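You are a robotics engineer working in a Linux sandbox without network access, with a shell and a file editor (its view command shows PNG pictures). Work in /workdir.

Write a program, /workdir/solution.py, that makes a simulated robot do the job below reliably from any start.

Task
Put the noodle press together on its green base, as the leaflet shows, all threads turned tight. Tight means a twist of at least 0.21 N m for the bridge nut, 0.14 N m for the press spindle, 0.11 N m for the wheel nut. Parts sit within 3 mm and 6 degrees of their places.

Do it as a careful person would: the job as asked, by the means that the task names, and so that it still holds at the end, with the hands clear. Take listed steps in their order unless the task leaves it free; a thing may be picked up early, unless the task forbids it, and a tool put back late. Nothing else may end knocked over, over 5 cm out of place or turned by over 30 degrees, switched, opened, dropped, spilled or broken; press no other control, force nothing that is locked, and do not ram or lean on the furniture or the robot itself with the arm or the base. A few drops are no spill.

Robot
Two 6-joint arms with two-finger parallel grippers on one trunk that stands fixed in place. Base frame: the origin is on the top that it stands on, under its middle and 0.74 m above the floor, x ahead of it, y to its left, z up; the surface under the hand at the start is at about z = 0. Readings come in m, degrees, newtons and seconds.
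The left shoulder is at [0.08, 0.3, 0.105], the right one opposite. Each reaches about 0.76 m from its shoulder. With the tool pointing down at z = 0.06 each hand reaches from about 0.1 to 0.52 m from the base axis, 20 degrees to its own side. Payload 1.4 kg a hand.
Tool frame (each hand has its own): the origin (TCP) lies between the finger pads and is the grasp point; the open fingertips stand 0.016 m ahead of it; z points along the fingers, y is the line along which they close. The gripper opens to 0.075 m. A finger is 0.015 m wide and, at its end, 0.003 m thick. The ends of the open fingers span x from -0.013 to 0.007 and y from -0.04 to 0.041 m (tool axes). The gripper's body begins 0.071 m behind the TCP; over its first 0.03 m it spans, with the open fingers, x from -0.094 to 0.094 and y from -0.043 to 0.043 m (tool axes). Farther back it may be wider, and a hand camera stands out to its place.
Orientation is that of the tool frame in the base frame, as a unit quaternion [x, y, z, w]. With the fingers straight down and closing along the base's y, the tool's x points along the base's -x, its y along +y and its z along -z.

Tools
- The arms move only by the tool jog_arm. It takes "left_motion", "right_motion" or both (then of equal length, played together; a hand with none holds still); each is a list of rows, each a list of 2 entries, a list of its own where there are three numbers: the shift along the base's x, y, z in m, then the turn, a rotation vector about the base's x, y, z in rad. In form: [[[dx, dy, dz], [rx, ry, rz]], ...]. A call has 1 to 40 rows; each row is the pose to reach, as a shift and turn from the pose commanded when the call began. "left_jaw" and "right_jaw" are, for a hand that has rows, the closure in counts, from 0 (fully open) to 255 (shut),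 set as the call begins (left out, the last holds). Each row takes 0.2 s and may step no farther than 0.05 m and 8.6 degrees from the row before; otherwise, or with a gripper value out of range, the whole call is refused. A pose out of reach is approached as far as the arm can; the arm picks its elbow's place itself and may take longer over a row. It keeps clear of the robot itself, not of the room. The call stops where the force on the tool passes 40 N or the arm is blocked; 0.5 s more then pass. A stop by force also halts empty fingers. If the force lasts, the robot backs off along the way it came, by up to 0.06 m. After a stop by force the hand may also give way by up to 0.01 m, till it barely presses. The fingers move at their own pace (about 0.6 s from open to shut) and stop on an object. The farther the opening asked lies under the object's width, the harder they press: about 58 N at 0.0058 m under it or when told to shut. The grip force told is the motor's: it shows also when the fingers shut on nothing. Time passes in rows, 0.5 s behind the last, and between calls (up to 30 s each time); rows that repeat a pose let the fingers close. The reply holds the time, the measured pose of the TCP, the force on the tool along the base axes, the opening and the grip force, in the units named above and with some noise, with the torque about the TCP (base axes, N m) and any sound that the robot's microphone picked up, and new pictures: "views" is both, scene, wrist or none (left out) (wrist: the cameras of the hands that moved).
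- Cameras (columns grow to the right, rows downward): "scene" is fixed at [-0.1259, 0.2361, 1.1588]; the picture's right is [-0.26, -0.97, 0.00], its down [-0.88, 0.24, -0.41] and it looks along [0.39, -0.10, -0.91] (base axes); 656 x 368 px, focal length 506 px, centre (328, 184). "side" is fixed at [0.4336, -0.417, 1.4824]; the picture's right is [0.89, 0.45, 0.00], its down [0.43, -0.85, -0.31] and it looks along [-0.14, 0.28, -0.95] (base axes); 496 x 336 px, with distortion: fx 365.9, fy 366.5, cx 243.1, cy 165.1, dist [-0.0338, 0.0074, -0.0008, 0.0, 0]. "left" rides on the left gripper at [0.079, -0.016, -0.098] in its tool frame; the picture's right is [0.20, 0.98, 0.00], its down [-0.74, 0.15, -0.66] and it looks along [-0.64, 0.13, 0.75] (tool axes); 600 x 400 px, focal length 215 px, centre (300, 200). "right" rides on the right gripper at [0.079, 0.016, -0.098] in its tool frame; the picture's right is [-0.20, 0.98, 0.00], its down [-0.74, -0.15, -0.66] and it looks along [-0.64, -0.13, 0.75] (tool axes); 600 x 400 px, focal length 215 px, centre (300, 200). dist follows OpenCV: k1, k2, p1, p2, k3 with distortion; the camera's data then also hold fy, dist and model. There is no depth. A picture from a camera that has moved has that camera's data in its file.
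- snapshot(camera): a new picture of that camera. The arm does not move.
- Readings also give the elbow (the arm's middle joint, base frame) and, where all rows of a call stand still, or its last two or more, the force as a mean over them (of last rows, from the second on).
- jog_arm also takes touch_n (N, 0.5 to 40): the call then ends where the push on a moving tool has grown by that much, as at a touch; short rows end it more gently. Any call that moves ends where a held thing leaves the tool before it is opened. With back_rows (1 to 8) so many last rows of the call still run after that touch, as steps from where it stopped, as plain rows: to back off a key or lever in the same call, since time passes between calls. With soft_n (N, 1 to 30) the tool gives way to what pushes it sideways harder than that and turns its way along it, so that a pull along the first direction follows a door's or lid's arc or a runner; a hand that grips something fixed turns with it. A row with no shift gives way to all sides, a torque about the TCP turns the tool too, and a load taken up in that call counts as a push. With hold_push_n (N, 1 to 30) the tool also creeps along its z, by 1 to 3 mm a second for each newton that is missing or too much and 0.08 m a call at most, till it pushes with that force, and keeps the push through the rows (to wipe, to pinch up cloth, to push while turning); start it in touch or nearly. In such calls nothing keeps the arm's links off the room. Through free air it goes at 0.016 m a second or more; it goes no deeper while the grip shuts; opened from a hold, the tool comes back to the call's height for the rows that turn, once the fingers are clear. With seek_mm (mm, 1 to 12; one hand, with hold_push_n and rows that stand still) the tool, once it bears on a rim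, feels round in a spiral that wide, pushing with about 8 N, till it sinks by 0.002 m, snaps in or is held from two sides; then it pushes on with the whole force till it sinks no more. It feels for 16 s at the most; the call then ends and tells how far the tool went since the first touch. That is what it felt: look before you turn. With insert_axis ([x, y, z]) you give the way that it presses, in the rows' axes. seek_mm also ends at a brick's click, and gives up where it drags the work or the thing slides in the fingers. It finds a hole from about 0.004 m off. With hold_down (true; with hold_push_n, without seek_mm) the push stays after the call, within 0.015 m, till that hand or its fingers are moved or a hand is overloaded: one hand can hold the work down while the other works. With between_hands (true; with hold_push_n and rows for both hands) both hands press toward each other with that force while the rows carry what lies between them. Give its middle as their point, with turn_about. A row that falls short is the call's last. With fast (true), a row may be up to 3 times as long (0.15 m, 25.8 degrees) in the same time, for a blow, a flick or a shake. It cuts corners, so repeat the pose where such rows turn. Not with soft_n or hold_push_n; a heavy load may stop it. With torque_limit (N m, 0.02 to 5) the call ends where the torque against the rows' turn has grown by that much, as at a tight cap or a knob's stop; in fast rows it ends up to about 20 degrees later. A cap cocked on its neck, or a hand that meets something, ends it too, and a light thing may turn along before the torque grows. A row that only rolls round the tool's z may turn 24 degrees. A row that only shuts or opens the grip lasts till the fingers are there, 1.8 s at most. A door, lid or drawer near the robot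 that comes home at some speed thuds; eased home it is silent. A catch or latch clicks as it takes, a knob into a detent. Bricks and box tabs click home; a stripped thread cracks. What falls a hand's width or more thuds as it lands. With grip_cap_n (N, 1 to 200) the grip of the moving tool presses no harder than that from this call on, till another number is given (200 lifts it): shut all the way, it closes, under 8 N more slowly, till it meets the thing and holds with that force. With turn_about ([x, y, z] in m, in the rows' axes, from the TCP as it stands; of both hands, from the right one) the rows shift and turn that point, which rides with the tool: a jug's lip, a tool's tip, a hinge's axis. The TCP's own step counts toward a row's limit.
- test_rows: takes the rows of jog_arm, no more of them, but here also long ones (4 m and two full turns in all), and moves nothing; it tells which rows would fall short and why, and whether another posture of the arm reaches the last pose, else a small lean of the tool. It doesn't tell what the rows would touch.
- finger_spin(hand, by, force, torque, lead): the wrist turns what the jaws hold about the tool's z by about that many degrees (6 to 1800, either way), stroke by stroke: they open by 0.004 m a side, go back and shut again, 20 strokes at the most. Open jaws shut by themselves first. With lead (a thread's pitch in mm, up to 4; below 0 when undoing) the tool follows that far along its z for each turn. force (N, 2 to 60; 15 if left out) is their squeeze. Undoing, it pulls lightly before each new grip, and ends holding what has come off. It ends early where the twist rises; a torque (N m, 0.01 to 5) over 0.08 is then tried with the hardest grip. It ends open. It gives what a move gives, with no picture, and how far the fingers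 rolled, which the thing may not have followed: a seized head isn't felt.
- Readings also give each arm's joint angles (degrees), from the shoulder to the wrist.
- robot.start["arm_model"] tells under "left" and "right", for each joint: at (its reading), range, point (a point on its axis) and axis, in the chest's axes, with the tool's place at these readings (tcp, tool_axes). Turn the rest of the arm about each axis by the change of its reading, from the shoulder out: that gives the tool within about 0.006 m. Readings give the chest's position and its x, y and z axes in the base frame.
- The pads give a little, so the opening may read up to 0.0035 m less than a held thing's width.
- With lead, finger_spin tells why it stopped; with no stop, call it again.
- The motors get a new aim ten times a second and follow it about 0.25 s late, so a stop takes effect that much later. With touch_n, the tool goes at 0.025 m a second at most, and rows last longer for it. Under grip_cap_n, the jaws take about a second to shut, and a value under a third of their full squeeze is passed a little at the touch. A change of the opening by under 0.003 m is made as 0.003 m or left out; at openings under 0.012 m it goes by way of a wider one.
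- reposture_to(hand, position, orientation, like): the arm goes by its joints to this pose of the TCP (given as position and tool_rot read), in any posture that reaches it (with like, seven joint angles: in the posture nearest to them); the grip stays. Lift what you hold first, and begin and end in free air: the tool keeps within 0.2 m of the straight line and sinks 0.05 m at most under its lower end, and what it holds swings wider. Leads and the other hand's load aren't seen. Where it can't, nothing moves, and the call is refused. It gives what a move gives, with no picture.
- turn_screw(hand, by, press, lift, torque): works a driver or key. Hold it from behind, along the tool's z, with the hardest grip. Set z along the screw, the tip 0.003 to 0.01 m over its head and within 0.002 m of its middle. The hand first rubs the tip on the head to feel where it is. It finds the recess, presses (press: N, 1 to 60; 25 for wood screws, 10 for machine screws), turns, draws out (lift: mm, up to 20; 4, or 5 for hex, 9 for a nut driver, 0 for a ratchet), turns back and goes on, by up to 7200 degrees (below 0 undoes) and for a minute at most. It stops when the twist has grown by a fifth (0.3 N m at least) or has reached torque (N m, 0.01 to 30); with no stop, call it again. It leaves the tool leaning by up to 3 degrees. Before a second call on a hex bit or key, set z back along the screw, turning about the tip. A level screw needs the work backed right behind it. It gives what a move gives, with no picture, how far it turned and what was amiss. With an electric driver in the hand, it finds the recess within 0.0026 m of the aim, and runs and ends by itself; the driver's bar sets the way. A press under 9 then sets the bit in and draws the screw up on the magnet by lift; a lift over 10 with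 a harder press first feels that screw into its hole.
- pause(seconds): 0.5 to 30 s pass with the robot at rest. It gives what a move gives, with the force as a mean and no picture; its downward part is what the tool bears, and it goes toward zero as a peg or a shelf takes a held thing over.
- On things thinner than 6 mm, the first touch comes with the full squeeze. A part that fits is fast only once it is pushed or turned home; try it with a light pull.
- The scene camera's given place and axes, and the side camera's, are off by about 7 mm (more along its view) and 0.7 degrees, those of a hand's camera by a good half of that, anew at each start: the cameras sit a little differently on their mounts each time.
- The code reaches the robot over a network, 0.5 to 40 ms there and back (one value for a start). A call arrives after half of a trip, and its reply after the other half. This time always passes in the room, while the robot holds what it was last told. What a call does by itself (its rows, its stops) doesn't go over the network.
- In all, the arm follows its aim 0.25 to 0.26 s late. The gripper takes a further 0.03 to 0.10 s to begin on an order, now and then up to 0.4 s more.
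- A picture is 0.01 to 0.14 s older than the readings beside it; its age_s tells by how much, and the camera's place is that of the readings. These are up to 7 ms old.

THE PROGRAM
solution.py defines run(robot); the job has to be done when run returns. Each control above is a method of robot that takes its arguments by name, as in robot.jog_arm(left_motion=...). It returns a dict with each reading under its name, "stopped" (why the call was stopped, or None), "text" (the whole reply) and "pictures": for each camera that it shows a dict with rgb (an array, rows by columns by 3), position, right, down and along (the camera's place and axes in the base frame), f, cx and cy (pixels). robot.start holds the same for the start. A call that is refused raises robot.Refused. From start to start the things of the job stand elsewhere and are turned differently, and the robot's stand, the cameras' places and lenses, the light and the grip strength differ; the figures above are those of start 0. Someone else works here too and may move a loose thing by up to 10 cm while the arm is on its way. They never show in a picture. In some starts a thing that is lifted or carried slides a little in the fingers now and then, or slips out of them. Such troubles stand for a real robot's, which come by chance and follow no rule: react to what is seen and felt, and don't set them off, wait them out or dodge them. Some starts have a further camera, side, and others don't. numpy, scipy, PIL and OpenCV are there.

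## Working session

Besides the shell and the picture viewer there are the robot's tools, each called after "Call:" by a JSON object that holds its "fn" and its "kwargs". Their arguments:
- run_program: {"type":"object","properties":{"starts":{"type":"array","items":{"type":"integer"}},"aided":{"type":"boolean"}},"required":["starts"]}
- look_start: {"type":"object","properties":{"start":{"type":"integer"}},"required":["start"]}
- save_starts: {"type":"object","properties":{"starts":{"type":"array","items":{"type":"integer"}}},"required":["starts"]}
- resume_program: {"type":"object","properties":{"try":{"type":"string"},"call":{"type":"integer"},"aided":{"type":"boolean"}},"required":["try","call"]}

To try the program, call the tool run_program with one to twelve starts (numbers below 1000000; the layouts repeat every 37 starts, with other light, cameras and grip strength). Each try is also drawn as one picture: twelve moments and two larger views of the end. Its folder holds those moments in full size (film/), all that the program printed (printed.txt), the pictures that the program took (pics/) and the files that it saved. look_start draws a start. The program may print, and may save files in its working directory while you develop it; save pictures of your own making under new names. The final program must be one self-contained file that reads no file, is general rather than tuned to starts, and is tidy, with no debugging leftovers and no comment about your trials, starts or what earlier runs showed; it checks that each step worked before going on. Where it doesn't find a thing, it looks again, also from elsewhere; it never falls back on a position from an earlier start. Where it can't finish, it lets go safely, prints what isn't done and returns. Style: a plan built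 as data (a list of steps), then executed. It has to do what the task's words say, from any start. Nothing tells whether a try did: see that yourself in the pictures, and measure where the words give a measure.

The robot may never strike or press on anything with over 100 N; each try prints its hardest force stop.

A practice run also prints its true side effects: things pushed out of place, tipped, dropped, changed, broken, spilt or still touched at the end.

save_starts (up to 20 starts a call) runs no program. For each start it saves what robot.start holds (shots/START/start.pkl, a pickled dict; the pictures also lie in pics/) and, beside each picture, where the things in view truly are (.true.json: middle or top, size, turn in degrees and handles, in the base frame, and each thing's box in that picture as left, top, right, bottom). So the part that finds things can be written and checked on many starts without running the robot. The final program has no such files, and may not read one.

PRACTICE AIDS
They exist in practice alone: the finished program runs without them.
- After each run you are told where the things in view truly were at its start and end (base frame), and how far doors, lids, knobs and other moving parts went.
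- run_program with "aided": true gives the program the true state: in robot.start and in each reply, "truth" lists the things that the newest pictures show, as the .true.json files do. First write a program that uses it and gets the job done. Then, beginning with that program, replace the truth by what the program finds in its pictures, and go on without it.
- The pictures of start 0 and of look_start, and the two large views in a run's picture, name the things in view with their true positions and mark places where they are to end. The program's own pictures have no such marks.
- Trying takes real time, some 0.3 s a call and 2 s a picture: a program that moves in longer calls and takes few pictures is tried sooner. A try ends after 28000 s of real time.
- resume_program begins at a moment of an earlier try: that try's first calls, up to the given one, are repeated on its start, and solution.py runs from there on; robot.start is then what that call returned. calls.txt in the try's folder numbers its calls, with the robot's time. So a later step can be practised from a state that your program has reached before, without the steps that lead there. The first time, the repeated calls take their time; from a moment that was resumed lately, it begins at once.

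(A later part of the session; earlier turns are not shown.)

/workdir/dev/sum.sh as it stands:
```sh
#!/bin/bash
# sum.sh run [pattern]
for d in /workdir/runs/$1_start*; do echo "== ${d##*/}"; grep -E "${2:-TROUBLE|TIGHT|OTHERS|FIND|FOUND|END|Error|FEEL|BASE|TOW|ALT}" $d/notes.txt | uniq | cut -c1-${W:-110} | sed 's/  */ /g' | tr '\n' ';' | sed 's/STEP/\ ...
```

```bash
cd /workdir; ls; wc -l src/*; cat dev/devsol.py; W=120 dev/sum.sh 033 "TROUBLE|FIND|END|Error|TOW" | head -150
```

```text
cache
dev
pics
runs
shots
solution.py
src
src_018
src_024
src_027
src_029
src_031
src_033
start0
tab.py
v
    23 src/00_head.py
   153 src/10_geom.py
   224 src/20_shapes.py
   530 src/30_vision.py
   366 src/40_find.py
   266 src/50_motion.py
   317 src/60_plan.py
   174 src/65_berth.py
   486 src/70_job.py
  2539 total
import sys; sys.path.insert(0,'/workdir/dev')
from exp import *
run = whole
== 033_start48
TROUBLE bridge nut: the thread has not caught;TROUBLE press spindle: it isn't where it was;629 FIND;663 FIND;END;
== 033_start49
END;
== 033_start50
TROUBLE hand wheel: it isn't where it was;720 FIND;TROUBLE hand wheel: it isn't where it was;END;
== 033_start52
END;
== 033_start53
169 FIND;TROUBLE barrel yoke: it can't be set down as it is held;TROUBLE wooden plunger: it doesn't go in;386 FIND;TROUBLE press spindle: it doesn't sit in its place;TROUBLE press spindle: the fingers didn't get it;TROUBLE press spindle: it isn't where it was;TROUBLE hand wheel: it isn't where it was;TROUBLE hand wheel: it slipped out of the fingers;859 FIND;TROUBLE hand wheel: it slipped out of the fingers;END;
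== 033_start54
TROUBLE drip pan: it isn't where it was;TROUBLE barrel yoke: it doesn't go in;TROUBLE noodle die: the fingers didn't get it;TROUBLE press spindle: the arm was stopped on its way;TROUBLE hand wheel: it isn't where it was;END;
== 033_start55
TROUBLE bridge nut: the thread has not caught;TROUBLE press spindle: it slipped out of the fingers;618 FIND;620 TOW right [ 0.404 -0.186] [ 0.369 -0.301];634 FIND;TROUBLE press spindle: it isn't where it was;647 FIND;TROUBLE press spindle: it is nowhere to be seen;689 FIND;TROUBLE press spindle: it isn't where it was;696 FIND;TROUBLE press spindle: it is nowhere to be seen;738 FIND;TROUBLE press spindle: it isn't where it was;745 FIND;TROUBLE press spindle: it is nowhere to be seen;787 FIND;TROUBLE press spindle: it isn't where it was;794 FIND;TROUBLE press spindle: it is nowhere to be seen;836 FIND;TROUBLE press spindle: it isn't where it was;TROUBLE Stopped: the press spindle could not be fitted. Not done: press spindle, hand wheel, wheel nut.;END;
== 033_start57
TROUBLE drip pan: it isn't where it was;TROUBLE thrust pad: the fingers didn't get it;TROUBLE bridge nut: it slipped out of the fingers;582 FIND;TROUBLE bridge nut: it slipped out of the fingers;599 FIND;TROUBLE bridge nut: it slipped out of the fingers;616 FIND;END;
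== 033_start58
TROUBLE dough barrel: it isn't where it was;246 FIND;TROUBLE press spindle: it isn't where it was;TROUBLE press spindle: the arm was stopped on its way;TROUBLE press spindle: it doesn't sit in its place;TROUBLE press spindle: the arm was stopped on its way;TROUBLE press spindle: the fingers didn't get it;TROUBLE press spindle: it isn't where it was;END;
== 033_start59
TROUBLE noodle sieve: it isn't where it was;TROUBLE press bridge: the arm was stopped on its way;TROUBLE hand wheel: it isn't where it was;END;
== 033_start60
END;
== 033_start61
TROUBLE wooden plunger: it doesn't go in;TROUBLE hand wheel: it doesn't go in;END;
```

```bash
cd /workdir; cat src/70_job.py
```

```text
# ---------------------------------------------------------------- the job

# A part goes to x on the base, in or on another part.  Heights (mm) are those of its foot: where it
# begins to engage and where it ends.  It goes the last millimetres (turn) only by turning, and a
# thread must then bear the torque (N m).
Step = namedtuple("Step", "kind x on entry seat turn torque", defaults=[0, 0])
PLAN = [
    Step("drip pan", 0, "base", 22, 18),
    Step("noodle sieve", 0, "drip pan", 35, 21),
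    Step("short pillar", ROD_X, "base", 211, 18),
    Step("short pillar", -ROD_X, "base", 211, 18),
    Step("barrel yoke", 0, "base", 211, 73),
    Step("noodle die", 0, "barrel yoke", 89, 83),
    Step("dough barrel", 0, "noodle die", 97, 86),
    Step("wooden plunger", 0, "dough barrel", 146, 86),
    Step("thrust pad", 0, "wooden plunger", 165, 158),
    Step("tall pillar", ROD_X, "base", 211, 83),
    Step("tall pillar", -ROD_X, "base", 211, 83),
    Step("press bridge", 0, "base", 211, 183),
    Step("bridge nut", ROD_X, "base", 211, 197, 7.3, 0.21),
    Step("bridge nut", -ROD_X, "base", 211, 197, 7.3, 0.21),
    Step("press spindle", 0, "press bridge", 207, 176, 9.5, 0.14),
    Step("hand wheel", 0, "press spindle", 247, 225, 9),
    Step("wheel nut", 0, "press spindle", 247, 237, 5.5, 0.11),
]
OUTLOOKS = np.array([[-12, -15, 87, 80, -8, -72], [-2, -22, 99, 78, -33, -99], [54, -2, 88, 77, -53, -106],
                     [89, -20, 108, 81, -64, -104], [58, -18, 94, 81, 21, 72], [1, -24, 104, 81, 42, 104]]) * DEG
ATTEMPTS = 10
SURVEY = [*OUTLOOKS[:4], PARK, *OUTLOOKS[4:], PARK]


class Job:
    def __init__(self, robot):
        self.robot, self.world = robot, World()
        self.mishaps = Trouble, robot.Refused, ValueError, cv2.error
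        self.world.note(robot.start)
        self.arms = {hand: Arm(robot, self.world, hand) for hand in SIDE}
        self.views, self.wanted = [], None
        self.ruled_out, self.failed_grips, self.spent_spots = [], [], []

    # ------------------------------------------------------------ seeing

    def rise(self, arm):
        """Lifts the tool straight up, leaning it outward as much as the wrist needs."""
        start = arm.pose
        tilts = np.arange(0, 60, 2)[:, None] * DEG * np.r_[0, 0, 0, np.sin(arm.q[0]), -np.cos(arm.q[0]), 0]
        path = [arm.q]
        for height in np.arange(0.015, 0.28 - start[2, 3], 0.015):
            q = arm.joints(shift(z=height) @ nudged(start, tilts))
            path.append(q[np.minimum(joint_leeway(q), 3 * DEG).argmax()])
        if len(path) > 1:
            arm.follow(paced(arm.hand, np.array(path), 0.5))

    def pictures(self, *arms):
        """New views from the cameras of these arms."""
        reply = self.robot.jog_arm(views="wrist", **{arm.hand + "_motion": [[[0, 0, 0], [0, 0, 0]]] for arm in arms})
        self.world.note(reply)
        return [self.world.view(arm.hand, reply["pictures"][arm.hand]) for arm in arms]

    def overviews(self):
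        return [self.world.view(camera, self.robot.snapshot(camera=camera)["pictures"][camera])
                for camera in self.robot.start["pictures"] if camera not in SIDE]

    def gather(self):
        """Adds views of the whole table to the kept ones."""
        for hand, postures in (("left", [PARK]), ("right", SURVEY), ("left", SURVEY)):
            for q in postures:
                self.arms[hand].travel(mirrored(hand, q))
                if q is not PARK:
                    self.world.kept += self.pictures(self.arms[hand])
        self.world.kept += self.overviews()

    def survey(self):
        world = self.world
        world.kept = [world.view(camera, picture) for camera, picture in self.robot.start["pictures"].items()]
        for arm in self.arms.values():
            self.rise(arm)
        self.gather()
        map_table(world, world.kept)
        if missing(world, "base"):
            raise Trouble("the base is nowhere to be seen")
        find_leaflet(world, world.kept, world.the("base"))
        world.add("wall", backward(world.pose(world.the("base"))), spread_of(1, 1))
        for kind in STOCK:
            while missing(world, kind):
                world.lose(world.add(kind, np.eye(4), spread_of(1, 1)))
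                locate(world, world.kept, world.things[-1], ANYWHERE, least_support(kind))
        self.check_headings(world.kept, world.present)
        world.kept = []

    def look(self, *arms):
        """Fits the world to new pictures from these arms; gives each seen thing's support."""
        self.views = self.pictures(*arms)
        supports = self.study(self.views)
        built = [support for thing, support in supports.items() if thing.fitted or thing.kind == "base"]
        if built and np.median(built) < 0.25 and follow_base(self.world, self.views, self.overviews()) > 0.008:
            raise Trouble("the base has shifted")
        return supports

    def study(self, views):
        world = self.world
        for thing in world.present:
            if thing.holder:
                world.loosen(thing, spread_of([0.4, 0.1, 0.4], 0.5), np.zeros(3))
            else:
                world.loosen(thing, resting_spread(thing.kind, thing.anchor, 0.3, 0.1))
        supports, changed = world.supports(world.fit(views)), False
        for thing, support in supports.items():
            if thing.holder:
                changed |= self.follow_slide(views, thing, support)
            elif support < 0.3 and not thing.fitted and thing.kind != "base":
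                if paints_of(thing.kind) or thing is self.wanted or len(views) > 2:
                    thing.lost = True
                    changed |= locate(world, views, thing, NEARBY, least_support(thing.kind) + 0.1)
                    thing.lost = False
        changed |= self.check_headings(views, [thing for thing in supports if supports[thing] > 0.3])
        return world.supports(world.fit(views)) if changed else supports

    def follow_slide(self, views, thing, support):
        """Tries whether the views show a held thing slid or tipped in the fingers."""
        if support > (0.9 if len(views) > 1 else 0.6):
            return False
        world, arm, large = self.world, self.arms[thing.holder], bounding_ball(thing.kind)[1] > 0.025
        top = max([0] + [piece.high for piece in SHAPES[thing.kind] if 2.2 * piece.radius > arm.opening])
        slides = [(drop, 0) for drop in np.arange(0, max(top - inverse(world.local(thing))[2, 3], MM), 0.007)]
        if support < 0.75:
            slides += product((0, 0.007), (0, -10, 10) if large else [0])
        poses = [shift(*-drop * arm.pose[2, :3]) @ turn(1, angle * DEG) @ world.local(thing) for drop, angle in dict.fromkeys(slides)]
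        if support < 0.4:
            poses.append(inverse(arm.hold.pose))
        return world.try_poses(views, thing, poses, spread_of([2.5, 1, 2.5], [2, 4, 2] if large else [1, 2, 1]), support + 0.06)

    def check_headings(self, views, things):
        """Settles what outlines leave in doubt: how the spokes lie, and which end of the spindle is which."""
        world, changed = self.world, False
        for thing in things:
            if thing.kind == "hand wheel" and not thing.holder:
                align_spokes(world, views, thing)
            if thing.kind in LYING and not (thing.holder or thing.fitted):
                pose = world.pose(thing)
                if min(length((world.camera_at(view)[0] - pose)[:3, 3]) for view in views) < 0.25 or len(views) > 2:
                    poses = [pose, end_for_end(thing.kind, pose)]
                    changed = world.try_poses(views, thing, poses, resting_spread(thing.kind, pose, 2, 4), 0.3)
        return changed

    def find_on_base(self, step, thing):
        """Looks from two sides whether a lost thing is in its place, or stuck on the way there."""
        world, seat = self.world, self.seat_pose(step)
        for arm in sorted(self.arms.values(), key=lambda arm: length((arm.pose - seat)[:3, 3])):
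            arm.travel(viewpoint(world, arm.space(), middle_of(thing.kind, seat), 0.22, 40 * DEG))
        self.look(*self.arms.values())
        poses = list(seat @ shift(z=np.linspace(step.turn, step.entry - step.seat, 3) * MM))
        for piece in SHAPES[thing.kind]:
            if piece.colour == "hole":
                poses += list(poses[0] @ shift(piece.x) @ turn(2, np.array([8, -8, 16, -16]) * DEG) @ shift(-piece.x))
        if world.try_poses(self.views, thing, [seat, *poses], spread_of(4, 4), 0.6):
            thing.lost = False
            thing.fitted = self.sits(thing, seat, step.turn * MM * bool(step.torque))

    def sits(self, thing, seat, leeway=0.0):
        """Whether the thing is seen on its seat, or up to so far above it."""
        pose = inverse(seat) @ self.world.pose(thing)
        off = pose[:3, 3] - np.clip(pose[2, 3], 0, leeway) * UP
        return not thing.lost and length(off) < 0.0035 and pose[2, 2] > np.cos(6 * DEG)

    def look_at(self, arm, point, distance, elevation, across=None):
        """Adds a view of a point on the table to the kept ones."""
        self.park(self.arms[OTHER[arm.hand]])
        arm.travel(viewpoint(self.world, arm.space(), point, distance, elevation * DEG, across))
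        self.look(arm)
        self.world.kept += self.views

    def nearest_arms(self, point):
        return sorted(self.arms.values(), key=lambda arm: length(arm_root(arm.hand) - point))

    def find(self, thing):
        """Seeks a lost thing: from over its last place with either hand, then all over the table."""
        world = self.world
        last = middle_of(thing.kind, world.pose(thing)) * [1, 1, 0]
        try:
            for arm in self.nearest_arms(last):
                self.look_at(arm, last, 0.32, 65)
                reach = NEARBY * (2 if paints_of(thing.kind) else 1)
                if locate(world, world.kept, thing, reach, least_support(thing.kind) + 0.1, True, self.ruled_out):
                    break
            else:
                self.gather()
                self.study(world.kept[2:])
                if not locate(world, world.kept, thing, ANYWHERE, least_support(thing.kind), True, self.ruled_out):
                    self.ruled_out = []
                    raise Trouble("it is nowhere to be seen")
            world.kept = []
            if thing.kind in TUMBLING:
                self.inspect(thing)
        finally:
            world.kept = []

    def inspect(self, thing):
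        """Looks closely at a found thing, from above and toward one end, to tell how it rests."""
        world, kind = self.world, thing.kind
        arm = self.nearest_arms(world.pose(thing)[:3, 3])[0]
        for distance, elevation in ((0.18, 70), (0.13 + height_of(kind) / 2, 35)):
            pose = world.pose(thing)
            self.look_at(arm, middle_of(kind, pose), distance, elevation, np.cross(UP, pose[:3, 2]))
            thing.lost = True
            locate(world, world.kept, thing, 0.06, 0.3, True, hunches=[pose])
        if thing.lost:
            self.ruled_out.append(middle_of(kind, world.pose(thing)))
            raise Trouble("what was found is something else")
        settle_attitude(world, world.kept, thing)

    # ------------------------------------------------------------ taking and setting down

    def park(self, arm):
        if joint_travel(arm.q - mirrored(arm.hand, PARK)) > 0.03:
            arm.travel(mirrored(arm.hand, PARK))

    def untangle(self):
        """Makes room when an arm is hemmed in: each hand backs off to where it has most, and an empty one parks."""
        for arm in self.arms.values():
            with suppress(*self.mishaps):
                poses = shift(*0.02 * np.mgrid[-1:2, -1:2, 0:3].reshape(3, -1)) @ arm.pose
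                q = arm.joints(poses)
                rooms = arm.space().room(q) + arm.space().room((q + arm.q) / 2)
                arm.glide(poses[np.argmax(rooms - (joint_leeway(q) < 0))], 0.3)
                if not arm.held:
                    self.park(arm)

    def allowed(self, hand, pose):
        """Whether a grip is worth trying: it hasn't failed, and the robot's own guard lets the tool there."""
        arm = self.arms[hand]
        if any(length(step_between(pose, failed) / spread_of(15, 20)) < 1 for failed in self.failed_grips):
            return False
        if min(length(pose[:2, 3] - arm_root(side)[:2]) for side in SIDE) > 0.27 and pose[0, 3] > 0.2:
            return True
        self.park(self.arms[OTHER[hand]])
        rows = step_between(tool_pose(hand, arm.aim), tool_pose(hand, np.linspace(arm.aim, arm.joints(shift(z=-0.004) @ pose), 40)))
        return not re.search(r"40 \(row", self.robot.test_rows(**{hand + "_motion": rows.reshape(-1, 2, 3).tolist()})["text"])

    def approach(self, thing, transfer):
        """Puts the open fingers round the thing, checking on the way that it is there; tells whether they got there."""
        world, arm, hold = self.world, self.arms[transfer.hand], transfer.hold

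        def above(height):
            pose = world.pose(thing) @ transfer.spin @ hold.pose
            return pose @ shift(z=-height) if transfer.towed else shift(z=height) @ pose

        planned, clear, arm.hold = above(0), above(hover(thing.kind)), hold
        self.park(self.arms[OTHER[arm.hand]])
        arm.stay(opening=hold.opening)
        arm.travel(arm.joints(clear))
        for height in (0.015, 0.0):
            if self.look(arm).get(thing, 1) < 0.3:
                self.ruled_out.append(middle_of(thing.kind, world.pose(thing)))
                world.lose(thing)
            if thing.lost or length(step_between(planned, above(0)) / spread_of(12, 12)) > 1:
                arm.glide(clear)
                raise Trouble("it isn't where it was")
            arm.glide(above(height))
        return arm.settle(above(0), 1.2 * MM) < 0.004

    def pick(self, thing, transfer):
        world, arm, hold = self.world, self.arms[transfer.hand], transfer.hold
        reached = self.approach(thing, transfer)
        if reached:
            arm.stay(opening=0, grip_cap_n=200)
        taken_at, lift = arm.pose, shift(z=lift_for(world, thing))
        if reached and max(hold.width - 0.005, 0.3 * hold.width) < arm.opening < hold.width + 0.003:
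            thing.anchor = thing.anchor @ transfer.spin
            world.hand_over(thing, arm.hand, spread_of(0.1, 0.1))
            world.loosen(thing, spread_of([0.4, 3, 0.4], [2, 0.7, 2]), np.zeros(3))
            world.pinch(thing, hold.pinched)
            arm.held = thing
            arm.glide(lift @ taken_at, 0.4)
            if arm.read("force")[2] > -8 or (arm.pose - lift @ taken_at)[2, 3] > -0.025:
                arm.settle(lift @ taken_at, 0.012, 1)
                self.look(arm)
                return
        self.failed_grips.append(taken_at)
        arm.release()
        arm.glide(lift @ taken_at)
        self.look(arm)
        raise Trouble("the fingers didn't get it")

    def tow(self, thing, transfer):
        """Drags the thing over the table, and looks where it has got to."""
        world, arm = self.world, self.arms[transfer.hand]
        way = shift(*(transfer.goal - world.pose(thing))[:2, 3])
        self.approach(thing, transfer)
        arm.stay(opening=0, grip_cap_n=30)
        arm.glide(way @ arm.pose, 0.25, push=0 if transfer.hold.width else 3, pressing=True)
        arm.release()
        arm.glide(arm.pose @ shift(z=-hover(thing.kind)))
        world.put(thing, transfer.goal, spread_of(1, 1))
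        world.lose(thing)

    def watch(self, berth, elevation):
        """Sends the other hand to where its camera sees the berth's entry from the side."""
        world, arm, watcher = self.world, berth.arm, self.arms[OTHER[berth.arm.hand]]
        space, mouth = Space(world, watcher.hand, watcher.opening, other_q=berth.postures()), berth.seat()[:3, 3] + berth.entry * UP
        across = mouth - (arm.pose @ world.mount(arm.hand))[:3, 3]
        watcher.travel(viewpoint(world, space, mouth, 0.18, elevation, across))

    def bring(self, berth, elevation=20 * DEG):
        """Carries the held thing to just over its entry, and lines it up under both cameras."""
        arm = berth.arm
        self.park(self.arms[OTHER[arm.hand]])
        arm.travel(arm.joints(berth.tool(berth.entry + 0.022)))
        self.watch(berth, elevation)
        for height in (0.01, 0.004):
            self.look(*self.arms.values())
            arm.glide(berth.tool(berth.entry + height))
        arm.settle(berth.tool(berth.entry + 0.003), 0.9 * MM)

    def let_go(self, berth, height=0.0, on=None):
        """Leaves the thing at this height over its seat; tells whether both cameras then show it there."""
        world, arm, thing = self.world, berth.arm, berth.thing
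        left_at, seat = world.pose(thing), shift(z=height) @ berth.seat()
        aside = np.clip((left_at - seat)[:2, 3], -MM, MM) if on else (left_at - seat)[:2, 3]
        arm.release()
        thing.fitted = bool(on)
        world.put(thing, shift(*aside) @ seat @ turn(2, yaw_of(inverse(seat) @ left_at)),
                  spread_of([1, 1, 0.5], [0.3, 0.3, 1]) if on else resting_spread(thing.kind, seat, 2, 2), on)
        arm.glide(shift(z=0.02) @ arm.pose, 0.4)
        views = self.pictures(*self.arms.values())
        support = self.study(views).get(thing, 1)
        if support < 0.6 and not world.try_poses(views, thing, [left_at], spread_of(3, 4), max(support + 0.2, 0.55)) and support < 0.25:
            world.lose(thing)
        arm.glide(shift(z=berth.entry - height - berth.rest + 0.008) @ arm.pose, 0.6)
        return self.sits(thing, shift(z=height) @ berth.seat())

    def set_down(self, arm, spot=None):
        """Puts the held thing on the table."""
        if spot is None:
            spot = Chooser(self.world, arm.held, self.spent_spots).spot_for(arm.hand, arm.hold)
        self.spent_spots.append(middle_of(arm.held.kind, spot))
        berth = Berth(arm, arm.held, spot.copy, hover(arm.held.kind) - 0.022, False)
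        self.bring(berth, 30 * DEG)
        berth.sink(0, 0.5 * MM)
        self.let_go(berth)

    def lower(self, arm):
        """Puts the held thing straight down on whatever is under it."""
        start, thing = arm.pose, arm.held
        for _ in range(40):
            arm.nudge(np.r_[-0.01 * UP, 0, 0, 0])
            if arm.read("force")[2] > 5.5:
                break
        arm.release()
        self.world.lose(thing)
        arm.glide(start)

    def put_away(self, arm):
        try:
            self.set_down(arm)
        except BadGrip:
            self.lower(arm)

    # ------------------------------------------------------------ the steps

    def place_of(self, step):
        return self.world.pose(self.world.the("base")) @ shift(step.x * MM, 0, step.seat * MM)

    def seat_pose(self, step):
        """Where a part goes in: as near to its place as the part that takes it allows."""
        seat, below = self.place_of(step), self.world.pose(self.world.the(step.on))
        aside = (below @ shift(step.x * MM, 0, step.entry * MM - below[2, 3]) - seat)[:2, 3]
        return shift(*unit(aside) * max(length(aside) - 0.5 * MM, 0)) @ seat

    def take(self, step, thing):
        """Gets the thing into a hand, held so that it can go to its place."""
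        for _ in range(6):
            if thing.lost:
                self.find(thing)
            rise = (step.entry - step.seat) * MM + 0.025
            transfer = Chooser(self.world, thing, self.spent_spots).choose(self.seat_pose(step), rise, step.turn > 0, self.allowed)
            if transfer.towed:
                self.tow(thing, transfer)
                continue
            self.pick(thing, transfer)
            if transfer.goal is None:
                return
            self.set_down(self.arms[thing.holder], transfer.goal)
        raise Trouble("no grip suits its place")

    def fit(self, step, thing, attempt):
        """Puts the held thing in its place, or into the start of its thread."""
        arm = self.arms[thing.holder]
        berth = Berth(arm, thing, partial(self.seat_pose, step), (step.entry - step.seat) * MM, step.turn > 0,
                      slide=0.04 if step.x and not step.turn else 0.0)
        self.bring(berth, (20, 40, 10)[attempt % 3] * DEG)
        height, look = step.turn * MM if step.torque else 0.0, partial(self.look, *self.arms.values())
        try:
            berth.insert(step.turn * MM + berth.rest, look)
            if step.turn and not step.torque:
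                berth.key()
            look()
            if not berth.is_down(height + berth.rest) or length(berth.offset[:2]) > 0.005:
                raise Trouble("it doesn't go in")
            if step.torque:
                berth.start_thread()
            if not (step.turn or step.x):
                berth.centre(self.place_of(step))
        except Trouble:
            if berth.withdraw() or not arm.held:
                raise
        thing.fitted = self.let_go(berth, height, self.world.the("base"))
        if not thing.fitted:
            raise Trouble("it doesn't sit in its place")

    def screw(self, step, thing):
        """Turns a thing that has caught its thread down till it is tight."""
        world, chooser = self.world, Chooser(self.world, thing)
        hand, hold = chooser.options[chooser.rate_goal(self.seat_pose(step), 0.035, True).argmax()]
        arm, seat = self.arms[hand], partial(self.seat_pose, step)
        arm.hold, height = hold, np.clip((world.pose(thing) - seat())[2, 3], MM, step.turn * MM)
        berth = Berth(arm, thing, seat, 0.012, True)
        self.park(self.arms[OTHER[hand]])
        arm.stay(opening=hold.opening)
        arm.travel(arm.joints(berth.tool(height + 0.025)))
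        self.watch(berth, 20 * DEG)
        self.look(*self.arms.values())
        arm.glide(berth.tool(height))
        arm.settle(berth.tool(height), 1.2 * MM)
        world.loosen(thing, spread_of([0, 0, step.turn / 2], 0))
        try:
            berth.tighten(height, step.torque)
        except Trouble:
            arm.release()
            arm.glide(shift(z=0.025) @ arm.pose)
            self.look(*self.arms.values())
            raise
        world.put(thing, seat(), spread_of(1, 1))
        if not self.let_go(berth, 0.0, world.the("base")):
            raise Trouble("it is tight short of its place")

    def do(self, step):
        """Carries a step out; after a mishap it goes on from whatever state that left."""
        spare = [thing for thing in self.world.things if thing.kind == step.kind and not thing.fitted]
        thing = min(spare, key=lambda thing: (thing.lost, length((self.world.pose(thing) - self.seat_pose(step))[:2, 3])))
        self.wanted, regrip = thing, False
        self.ruled_out, self.failed_grips, self.spent_spots = [], [], []
        for attempt in range(ATTEMPTS):
            held_before = bool(thing.holder)
            try:
                if thing.holder and regrip:
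                    self.put_away(self.arms[thing.holder])
                if thing.lost and length((self.world.pose(thing) - self.seat_pose(step))[:2, 3]) < 0.08:
                    self.find_on_base(step, thing)
                if not (thing.fitted or thing.holder):
                    self.take(step, thing)
                if not thing.fitted:
                    self.fit(step, thing, attempt)
                if step.torque:
                    self.screw(step, thing)
                return
            except self.mishaps as trouble:
                print(f"{step.kind}: {trouble}")
                regrip = isinstance(trouble, BadGrip) or (held_before and not regrip)
                if isinstance(trouble, NoWay):
                    self.untangle()
        raise Trouble(f"the {step.kind} could not be fitted")

    def leave(self):
        """Sets down what is still held, and clears the hands off the work."""
        for arm in sorted(self.arms.values(), key=lambda arm: not arm.held):
            for empty in (self.put_away, self.put_away, self.lower):
                with suppress(*self.mishaps):
                    if arm.held:
                        empty(arm)
            with suppress(*self.mishaps):
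                self.park(arm)


def run(robot):
    job, steps = Job(robot), list(PLAN)
    try:
        job.survey()
        while steps:
            job.do(steps[0])
            steps.pop(0)
    except job.mishaps as trouble:
        print(f"Stopped: {trouble}.  Not done: {', '.join(step.kind for step in steps)}.")
    job.leave()
```

```bash
cd /workdir; awk '$1>=610 && $1<=700' runs/033_start55/notes.txt | cut -c1-260 | head -70; cat dev/harness.py
```

```text
611 look r sup 0.44 base -1.00 [-0.6  0.  -0.   0.   0.  -0.4] ALT
613 look r sup 0.30 base -1.00 [ 0.  0. -0.  0.  0.  0.] 
617 look r sup 0.67 base -1.00 [ 1.1  0.2 -1.9  0.3  1.9  0.7] 
617 STATE picked 24.8 t=1412
618 !! stopped in row 7 (right hand): the held thing left the tool; the commanded pose is now the measured one
618 FIND
618 STATE find t=1414
620 look r sup -1.00 base 0.86 [ 0. -0.  0.  0.  0. -0.] 
620 FOUND [ 0.436 -0.2    0.013] [ 0.92 -0.39 -0.  ] [([0.434, -0.2, 0.013], 90, [-0.001, 0.027], 66.0)]
620 TOW right [ 0.404 -0.186] [ 0.369 -0.301]
623 look r sup 0.58 base 0.48 [-2.6 -2.5 -0.1  0.   0.   0.9] ALT
625 look r sup 0.59 base 0.45 [-0.6 -0.3 -0.  -0.  -0.   0.5] ALT
634 FIND
634 STATE find t=1441
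636 look r sup -1.00 base 0.87 [0. 0. 0. 0. 0. 0.] 
641 look l sup -1.00 base 0.93 [0. 0. 0. 0. 0. 0.] 
641 FOUND [ 0.4   -0.316  0.013] [ 0.98 -0.2  -0.  ] [([0.398, -0.314, 0.013], 90, [-0.002, 0.028], 78.0)]
641 choose right 90 [ 0.26 -0.32]
646 look r sup 0.27 base 0.65 [-0.   0.1 -0.   0.   0.   0. ] 
647 FIND
647 STATE find t=1478
649 look r sup -1.00 base -1.00 [ 0.  0. -0.  0.  0.  0.] 
653 look l sup -1.00 base 0.94 [-0. -0.  0.  0.  0.  0.] 
689 look rrrrrrllllllss sup -1.00 base 0.91 [ 0.  -0.1  0.  -0.  -0.  -0. ] 
689 FIND
689 STATE find t=1567
691 look r sup -1.00 base -1.00 [ 0. -0.  0. -0. -0.  0.] 
691 FOUND [ 0.4   -0.315  0.013] [ 0.98 -0.22 -0.  ] [([0.398, -0.314, 0.013], 90, [-0.002, 0.028], 78.0)]
691 choose right 90 [ 0.26 -0.32]
695 look r sup 0.26 base 0.63 [-0.1  0.  -0.   0.   0.  -0. ] 
696 FIND
696 STATE find t=1592
698 look r sup -1.00 base -1.00 [ 0.  0.  0. -0. -0.  0.] 
import pickle, sys, os, time, io, traceback
import lib
from lib import *
np.set_printoptions(suppress=True,linewidth=200)
Job.wanted=None;Job.views=[]
class Rec:
    def __init__(s,robot,n=0): s.robot=robot;s.n=n;s.log=[];s.start=robot.start;s.Refused=robot.Refused;s.truth=robot.start.get('truth');s.last=robot.start
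    def __getattr__(s,name):
        if name.startswith('__'): raise AttributeError(name)
        def call(**k):
            t=time.time();r=getattr(s.robot,name)(**k);s.n+=1;r['wall']=(t,time.time()-t)
            if r.get('pictures') and 'truth' in r: s.truth=r['truth']
            if 'time' in r: s.last=r
            if name=='jog_arm' and extra(r) and not r['pictures']: note(s.n,'!!',extra(r)[:200])
            with open('log.pkl','ab') as f: pickle.dump((s.n,name,k,{a:b for a,b in r.items() if a!='pictures'}),f)
            return r
        return call
class P(pickle.Pickler):
    def persistent_id(s,o): return 'robot' if isinstance(o,Rec) or (isinstance(o,type) and o.__name__=='Refused') else None
class U(pickle.Unpickler):
    robot=None
    def persistent_load(s,i): return s.robot
def dump(o,f):
    with open(f,'wb') as g: P(g).dump(o)
def undump(f,robot=None):
    u=U(open(f,'rb'));u.robot=robot;return u.load()
def readlog(d):
    f=open(f'/workdir/runs/{d}/log.pkl','rb');o=[]
    while True:
        try:o.append(pickle.load(f))
        except EOFError: return o
def note(*a):
    with open('notes.txt','a') as f: print(*a,file=f)
def mm(v): return (np.asarray(v)*1000).round(1)
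def six(s): return np.r_[s[:3]*1000,s[3:]/DEG].round(1)
def slim(v):
    import copy
    u=copy.copy(v);u.white=np.float32(v.raw.reshape(-1,3).max(0)/v.rgb.reshape(-1,3).max(0));u.rgb=u.open=None;return u
def fat(w,v):
    v.develop(v.white);v.mask_gripper(w.mount(v.camera) if v.camera in SIDE else None);return v
def dumpviews(s,views,name):
    k=s.world.kept,getattr(s,'views',[]);s.world.kept=s.views=[];dump((s,[slim(v) for v in views]),name);s.world.kept,s.views=k
def loadviews(f):
    j,V=undump(f);return j,[fat(j.world,v) for v in V]
def wrap_method(cls,name,after=None,before=None):
    old=getattr(cls,name)
    def new(s,*a,**k):
        if before: before(s,*a)
        r=old(s,*a,**k)
        if after: after(s,r,*a)
        return r
    setattr(cls,name,new)
def say(b,tag):
    arm=b.arm;r=arm.reply;h=arm.hand
    note(arm.robot.n,tag,mm(b.offset),round(b.swung/DEG),r[h+'_force'],r[h+'_torque'][2],mm(r[h+'_gripper_width']),r[h+'_finger_force'])
def tilt(hold): return round(np.degrees(np.arccos(-hold.pose[2,2]))*-np.sign(hold.pose[2,0]+1e-9))
def trace():
    lib.print=lambda *a:note('TROUBLE',*a)
    old=Job.study
    def study(s,views):
        n=s.robot.n;dumpviews(s,views,f'look{n:04d}.pkl');f=getattr(s,'focus',None);b=f and s.world.local(f);A={t:(t.anchor,s.world.local(t)) for t in s.world.things}
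        r=old(s,views);M=[(t.kind,mm((s.world.local(t)-A[t][1])[:2,3]).tolist()) for t in A if t is not f and length((s.world.local(t)-A[t][1])[:3,3])>0.006]
        note(n,'look',''.join(v.camera[0] for v in views),'sup %.2f'%r.get(f,-1),'base %.2f'%r.get(s.world.the('base'),-1),f and six(step_between(b,s.world.local(f))),'ALT' if f and A[f][0] is not f.anchor else '',*(['OTHERS',M] if M else []))
        return r
    Job.study=study
    om=lib.map_table
    def mt(w,V):
        j=Job.__new__(Job);j.world=w;dumpviews(j,V,'survey.pkl');return om(w,V)
    lib.map_table=mt
    wrap_method(Job,'survey',lambda s,r:(note('lost',[t.kind for t in s.world.things if t.lost]),save(s,'survey')))
    wrap_method(Job,'do',lambda s,r,step:(note('PLACED',step.kind,mm(middle_of(step.kind,s.world.pose(s.wanted))-middle_of(step.kind,s.place_of(step))),[t for t in tr(s,step.kind) if t[2][0]>0.01]),save(s,'done %d'%PLAN.index(step))),lambda s,step:note('STEP',PLAN.index(step),step.kind))
    for m in ('take','fit','screw'): wrap_method(Job,m,None,lambda s,step,thing,*a:setattr(s,'focus',thing))
    wrap_method(Job,'screw',None,lambda s,*a:save(s,'screw'))
    wrap_method(Job,'find',lambda s,r,t:note(s.robot.n,'FOUND',middle_of(t.kind,s.world.pose(t)).round(3),s.world.pose(t)[:3,2].round(2),tr(s,t.kind)),lambda s,t:(note(s.robot.n,'FIND'),save(s,'find')))
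    wrap_method(Job,'pick',lambda s,r,t,x:save(s,'picked %.1f'%mm(s.arms[x.hand].opening)),lambda s,t,x:note(s.robot.n,'choose',x.hand,tilt(x.hold),'' if x.goal is None else x.goal[:2,3].round(2)))
    wrap_method(Berth,'insert',lambda b,r,*a:say(b,'inserted'))
    off=lambda b,p:mm(middle_of(b.thing.kind,b.world.pose(b.thing))-middle_of(b.thing.kind,p))
    wrap_method(Berth,'centre',lambda b,r,p:note(b.arm.robot.n,'centred',b.was,off(b,p),b.arm.read('force')),lambda b,p:setattr(b,'was',off(b,p)))
    wrap_method(Berth,'key',lambda b,r:say(b,'keyed'))
    wrap_method(Berth,'start_thread',lambda b,r:say(b,'pulled'))
    wrap_method(Berth,'tighten',lambda b,r,*a:say(b,'TIGHT %.0f'%(r/DEG)),lambda b,*a:note('stroke',b.arm.hand,tilt(b.arm.hold),round(b.stroke/DEG)))
    wrap_method(Berth,'swing',lambda b,r,a,e,*x:a==0 and -e<b.stroke and note(b.arm.robot.n,'twist %.2f'%b.arm.read('torque')[2],b.arm.read('finger_force')))
    wrap_method(Berth,'feel',lambda b,r:say(b,'FELT %s'%mm(b.heights)),lambda b:say(b,'FEEL %s'%mm(b.heights)))
    wrap_method(Berth,'withdraw',lambda b,r:say(b,'WITHDRAWN %s'%r))
    wrap_method(Job,'tow',None,lambda s,t,x:note(s.robot.n,'TOW',x.hand,s.world.pose(t)[:2,3].round(3),x.goal[:2,3].round(3)))
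    wrap_method(Job,'find_on_base',lambda s,r,st,t:note(s.robot.n,'ON BASE',not t.lost,t.fitted,s.world.pose(t)[:3,3].round(3),tr(s,t.kind)))
    omv=lib.mark_vote
    def mv(*a): r=omv(*a);note('vote %.1f'%r);return r
    lib.mark_vote=mv
    ob=lib.follow_base
    def fb(w,*a): r=ob(w,*a);note('BASE SOUGHT',mm(r),w.pose(w.the('base'))[:2,3].round(3));return r
    lib.follow_base=fb
def save(job,tag):
    k=job.views;job.views=[];dump(job,f'state{job.robot.n:04d}.pkl');job.views=k;note(job.robot.n,'STATE',tag,'t=%.0f'%job.robot.last['time'])
def resume(robot,d,n):
    r=Rec(robot,n);job=undump(f'/workdir/runs/{d}/state{n:04d}.pkl',r);job.mishaps=Trouble,robot.Refused,ValueError;trace();return job
def tr(job,kind):
    return [(t['centre'],t['tilt'],t['foot_top_z'],t['yaw']) for t in (job.robot.truth or []) if t['name']==kind]
def extra(r):
    return ' | '.join(l for l in r['text'].split('\n') if not l.startswith(('time','left_','right_','chest','head pan','left joints','right joints','stops so far')))
def guarded(f):
    def run(robot):
        try: f(robot)
        except Exception: note(traceback.format_exc()[-900:])
    return run
```

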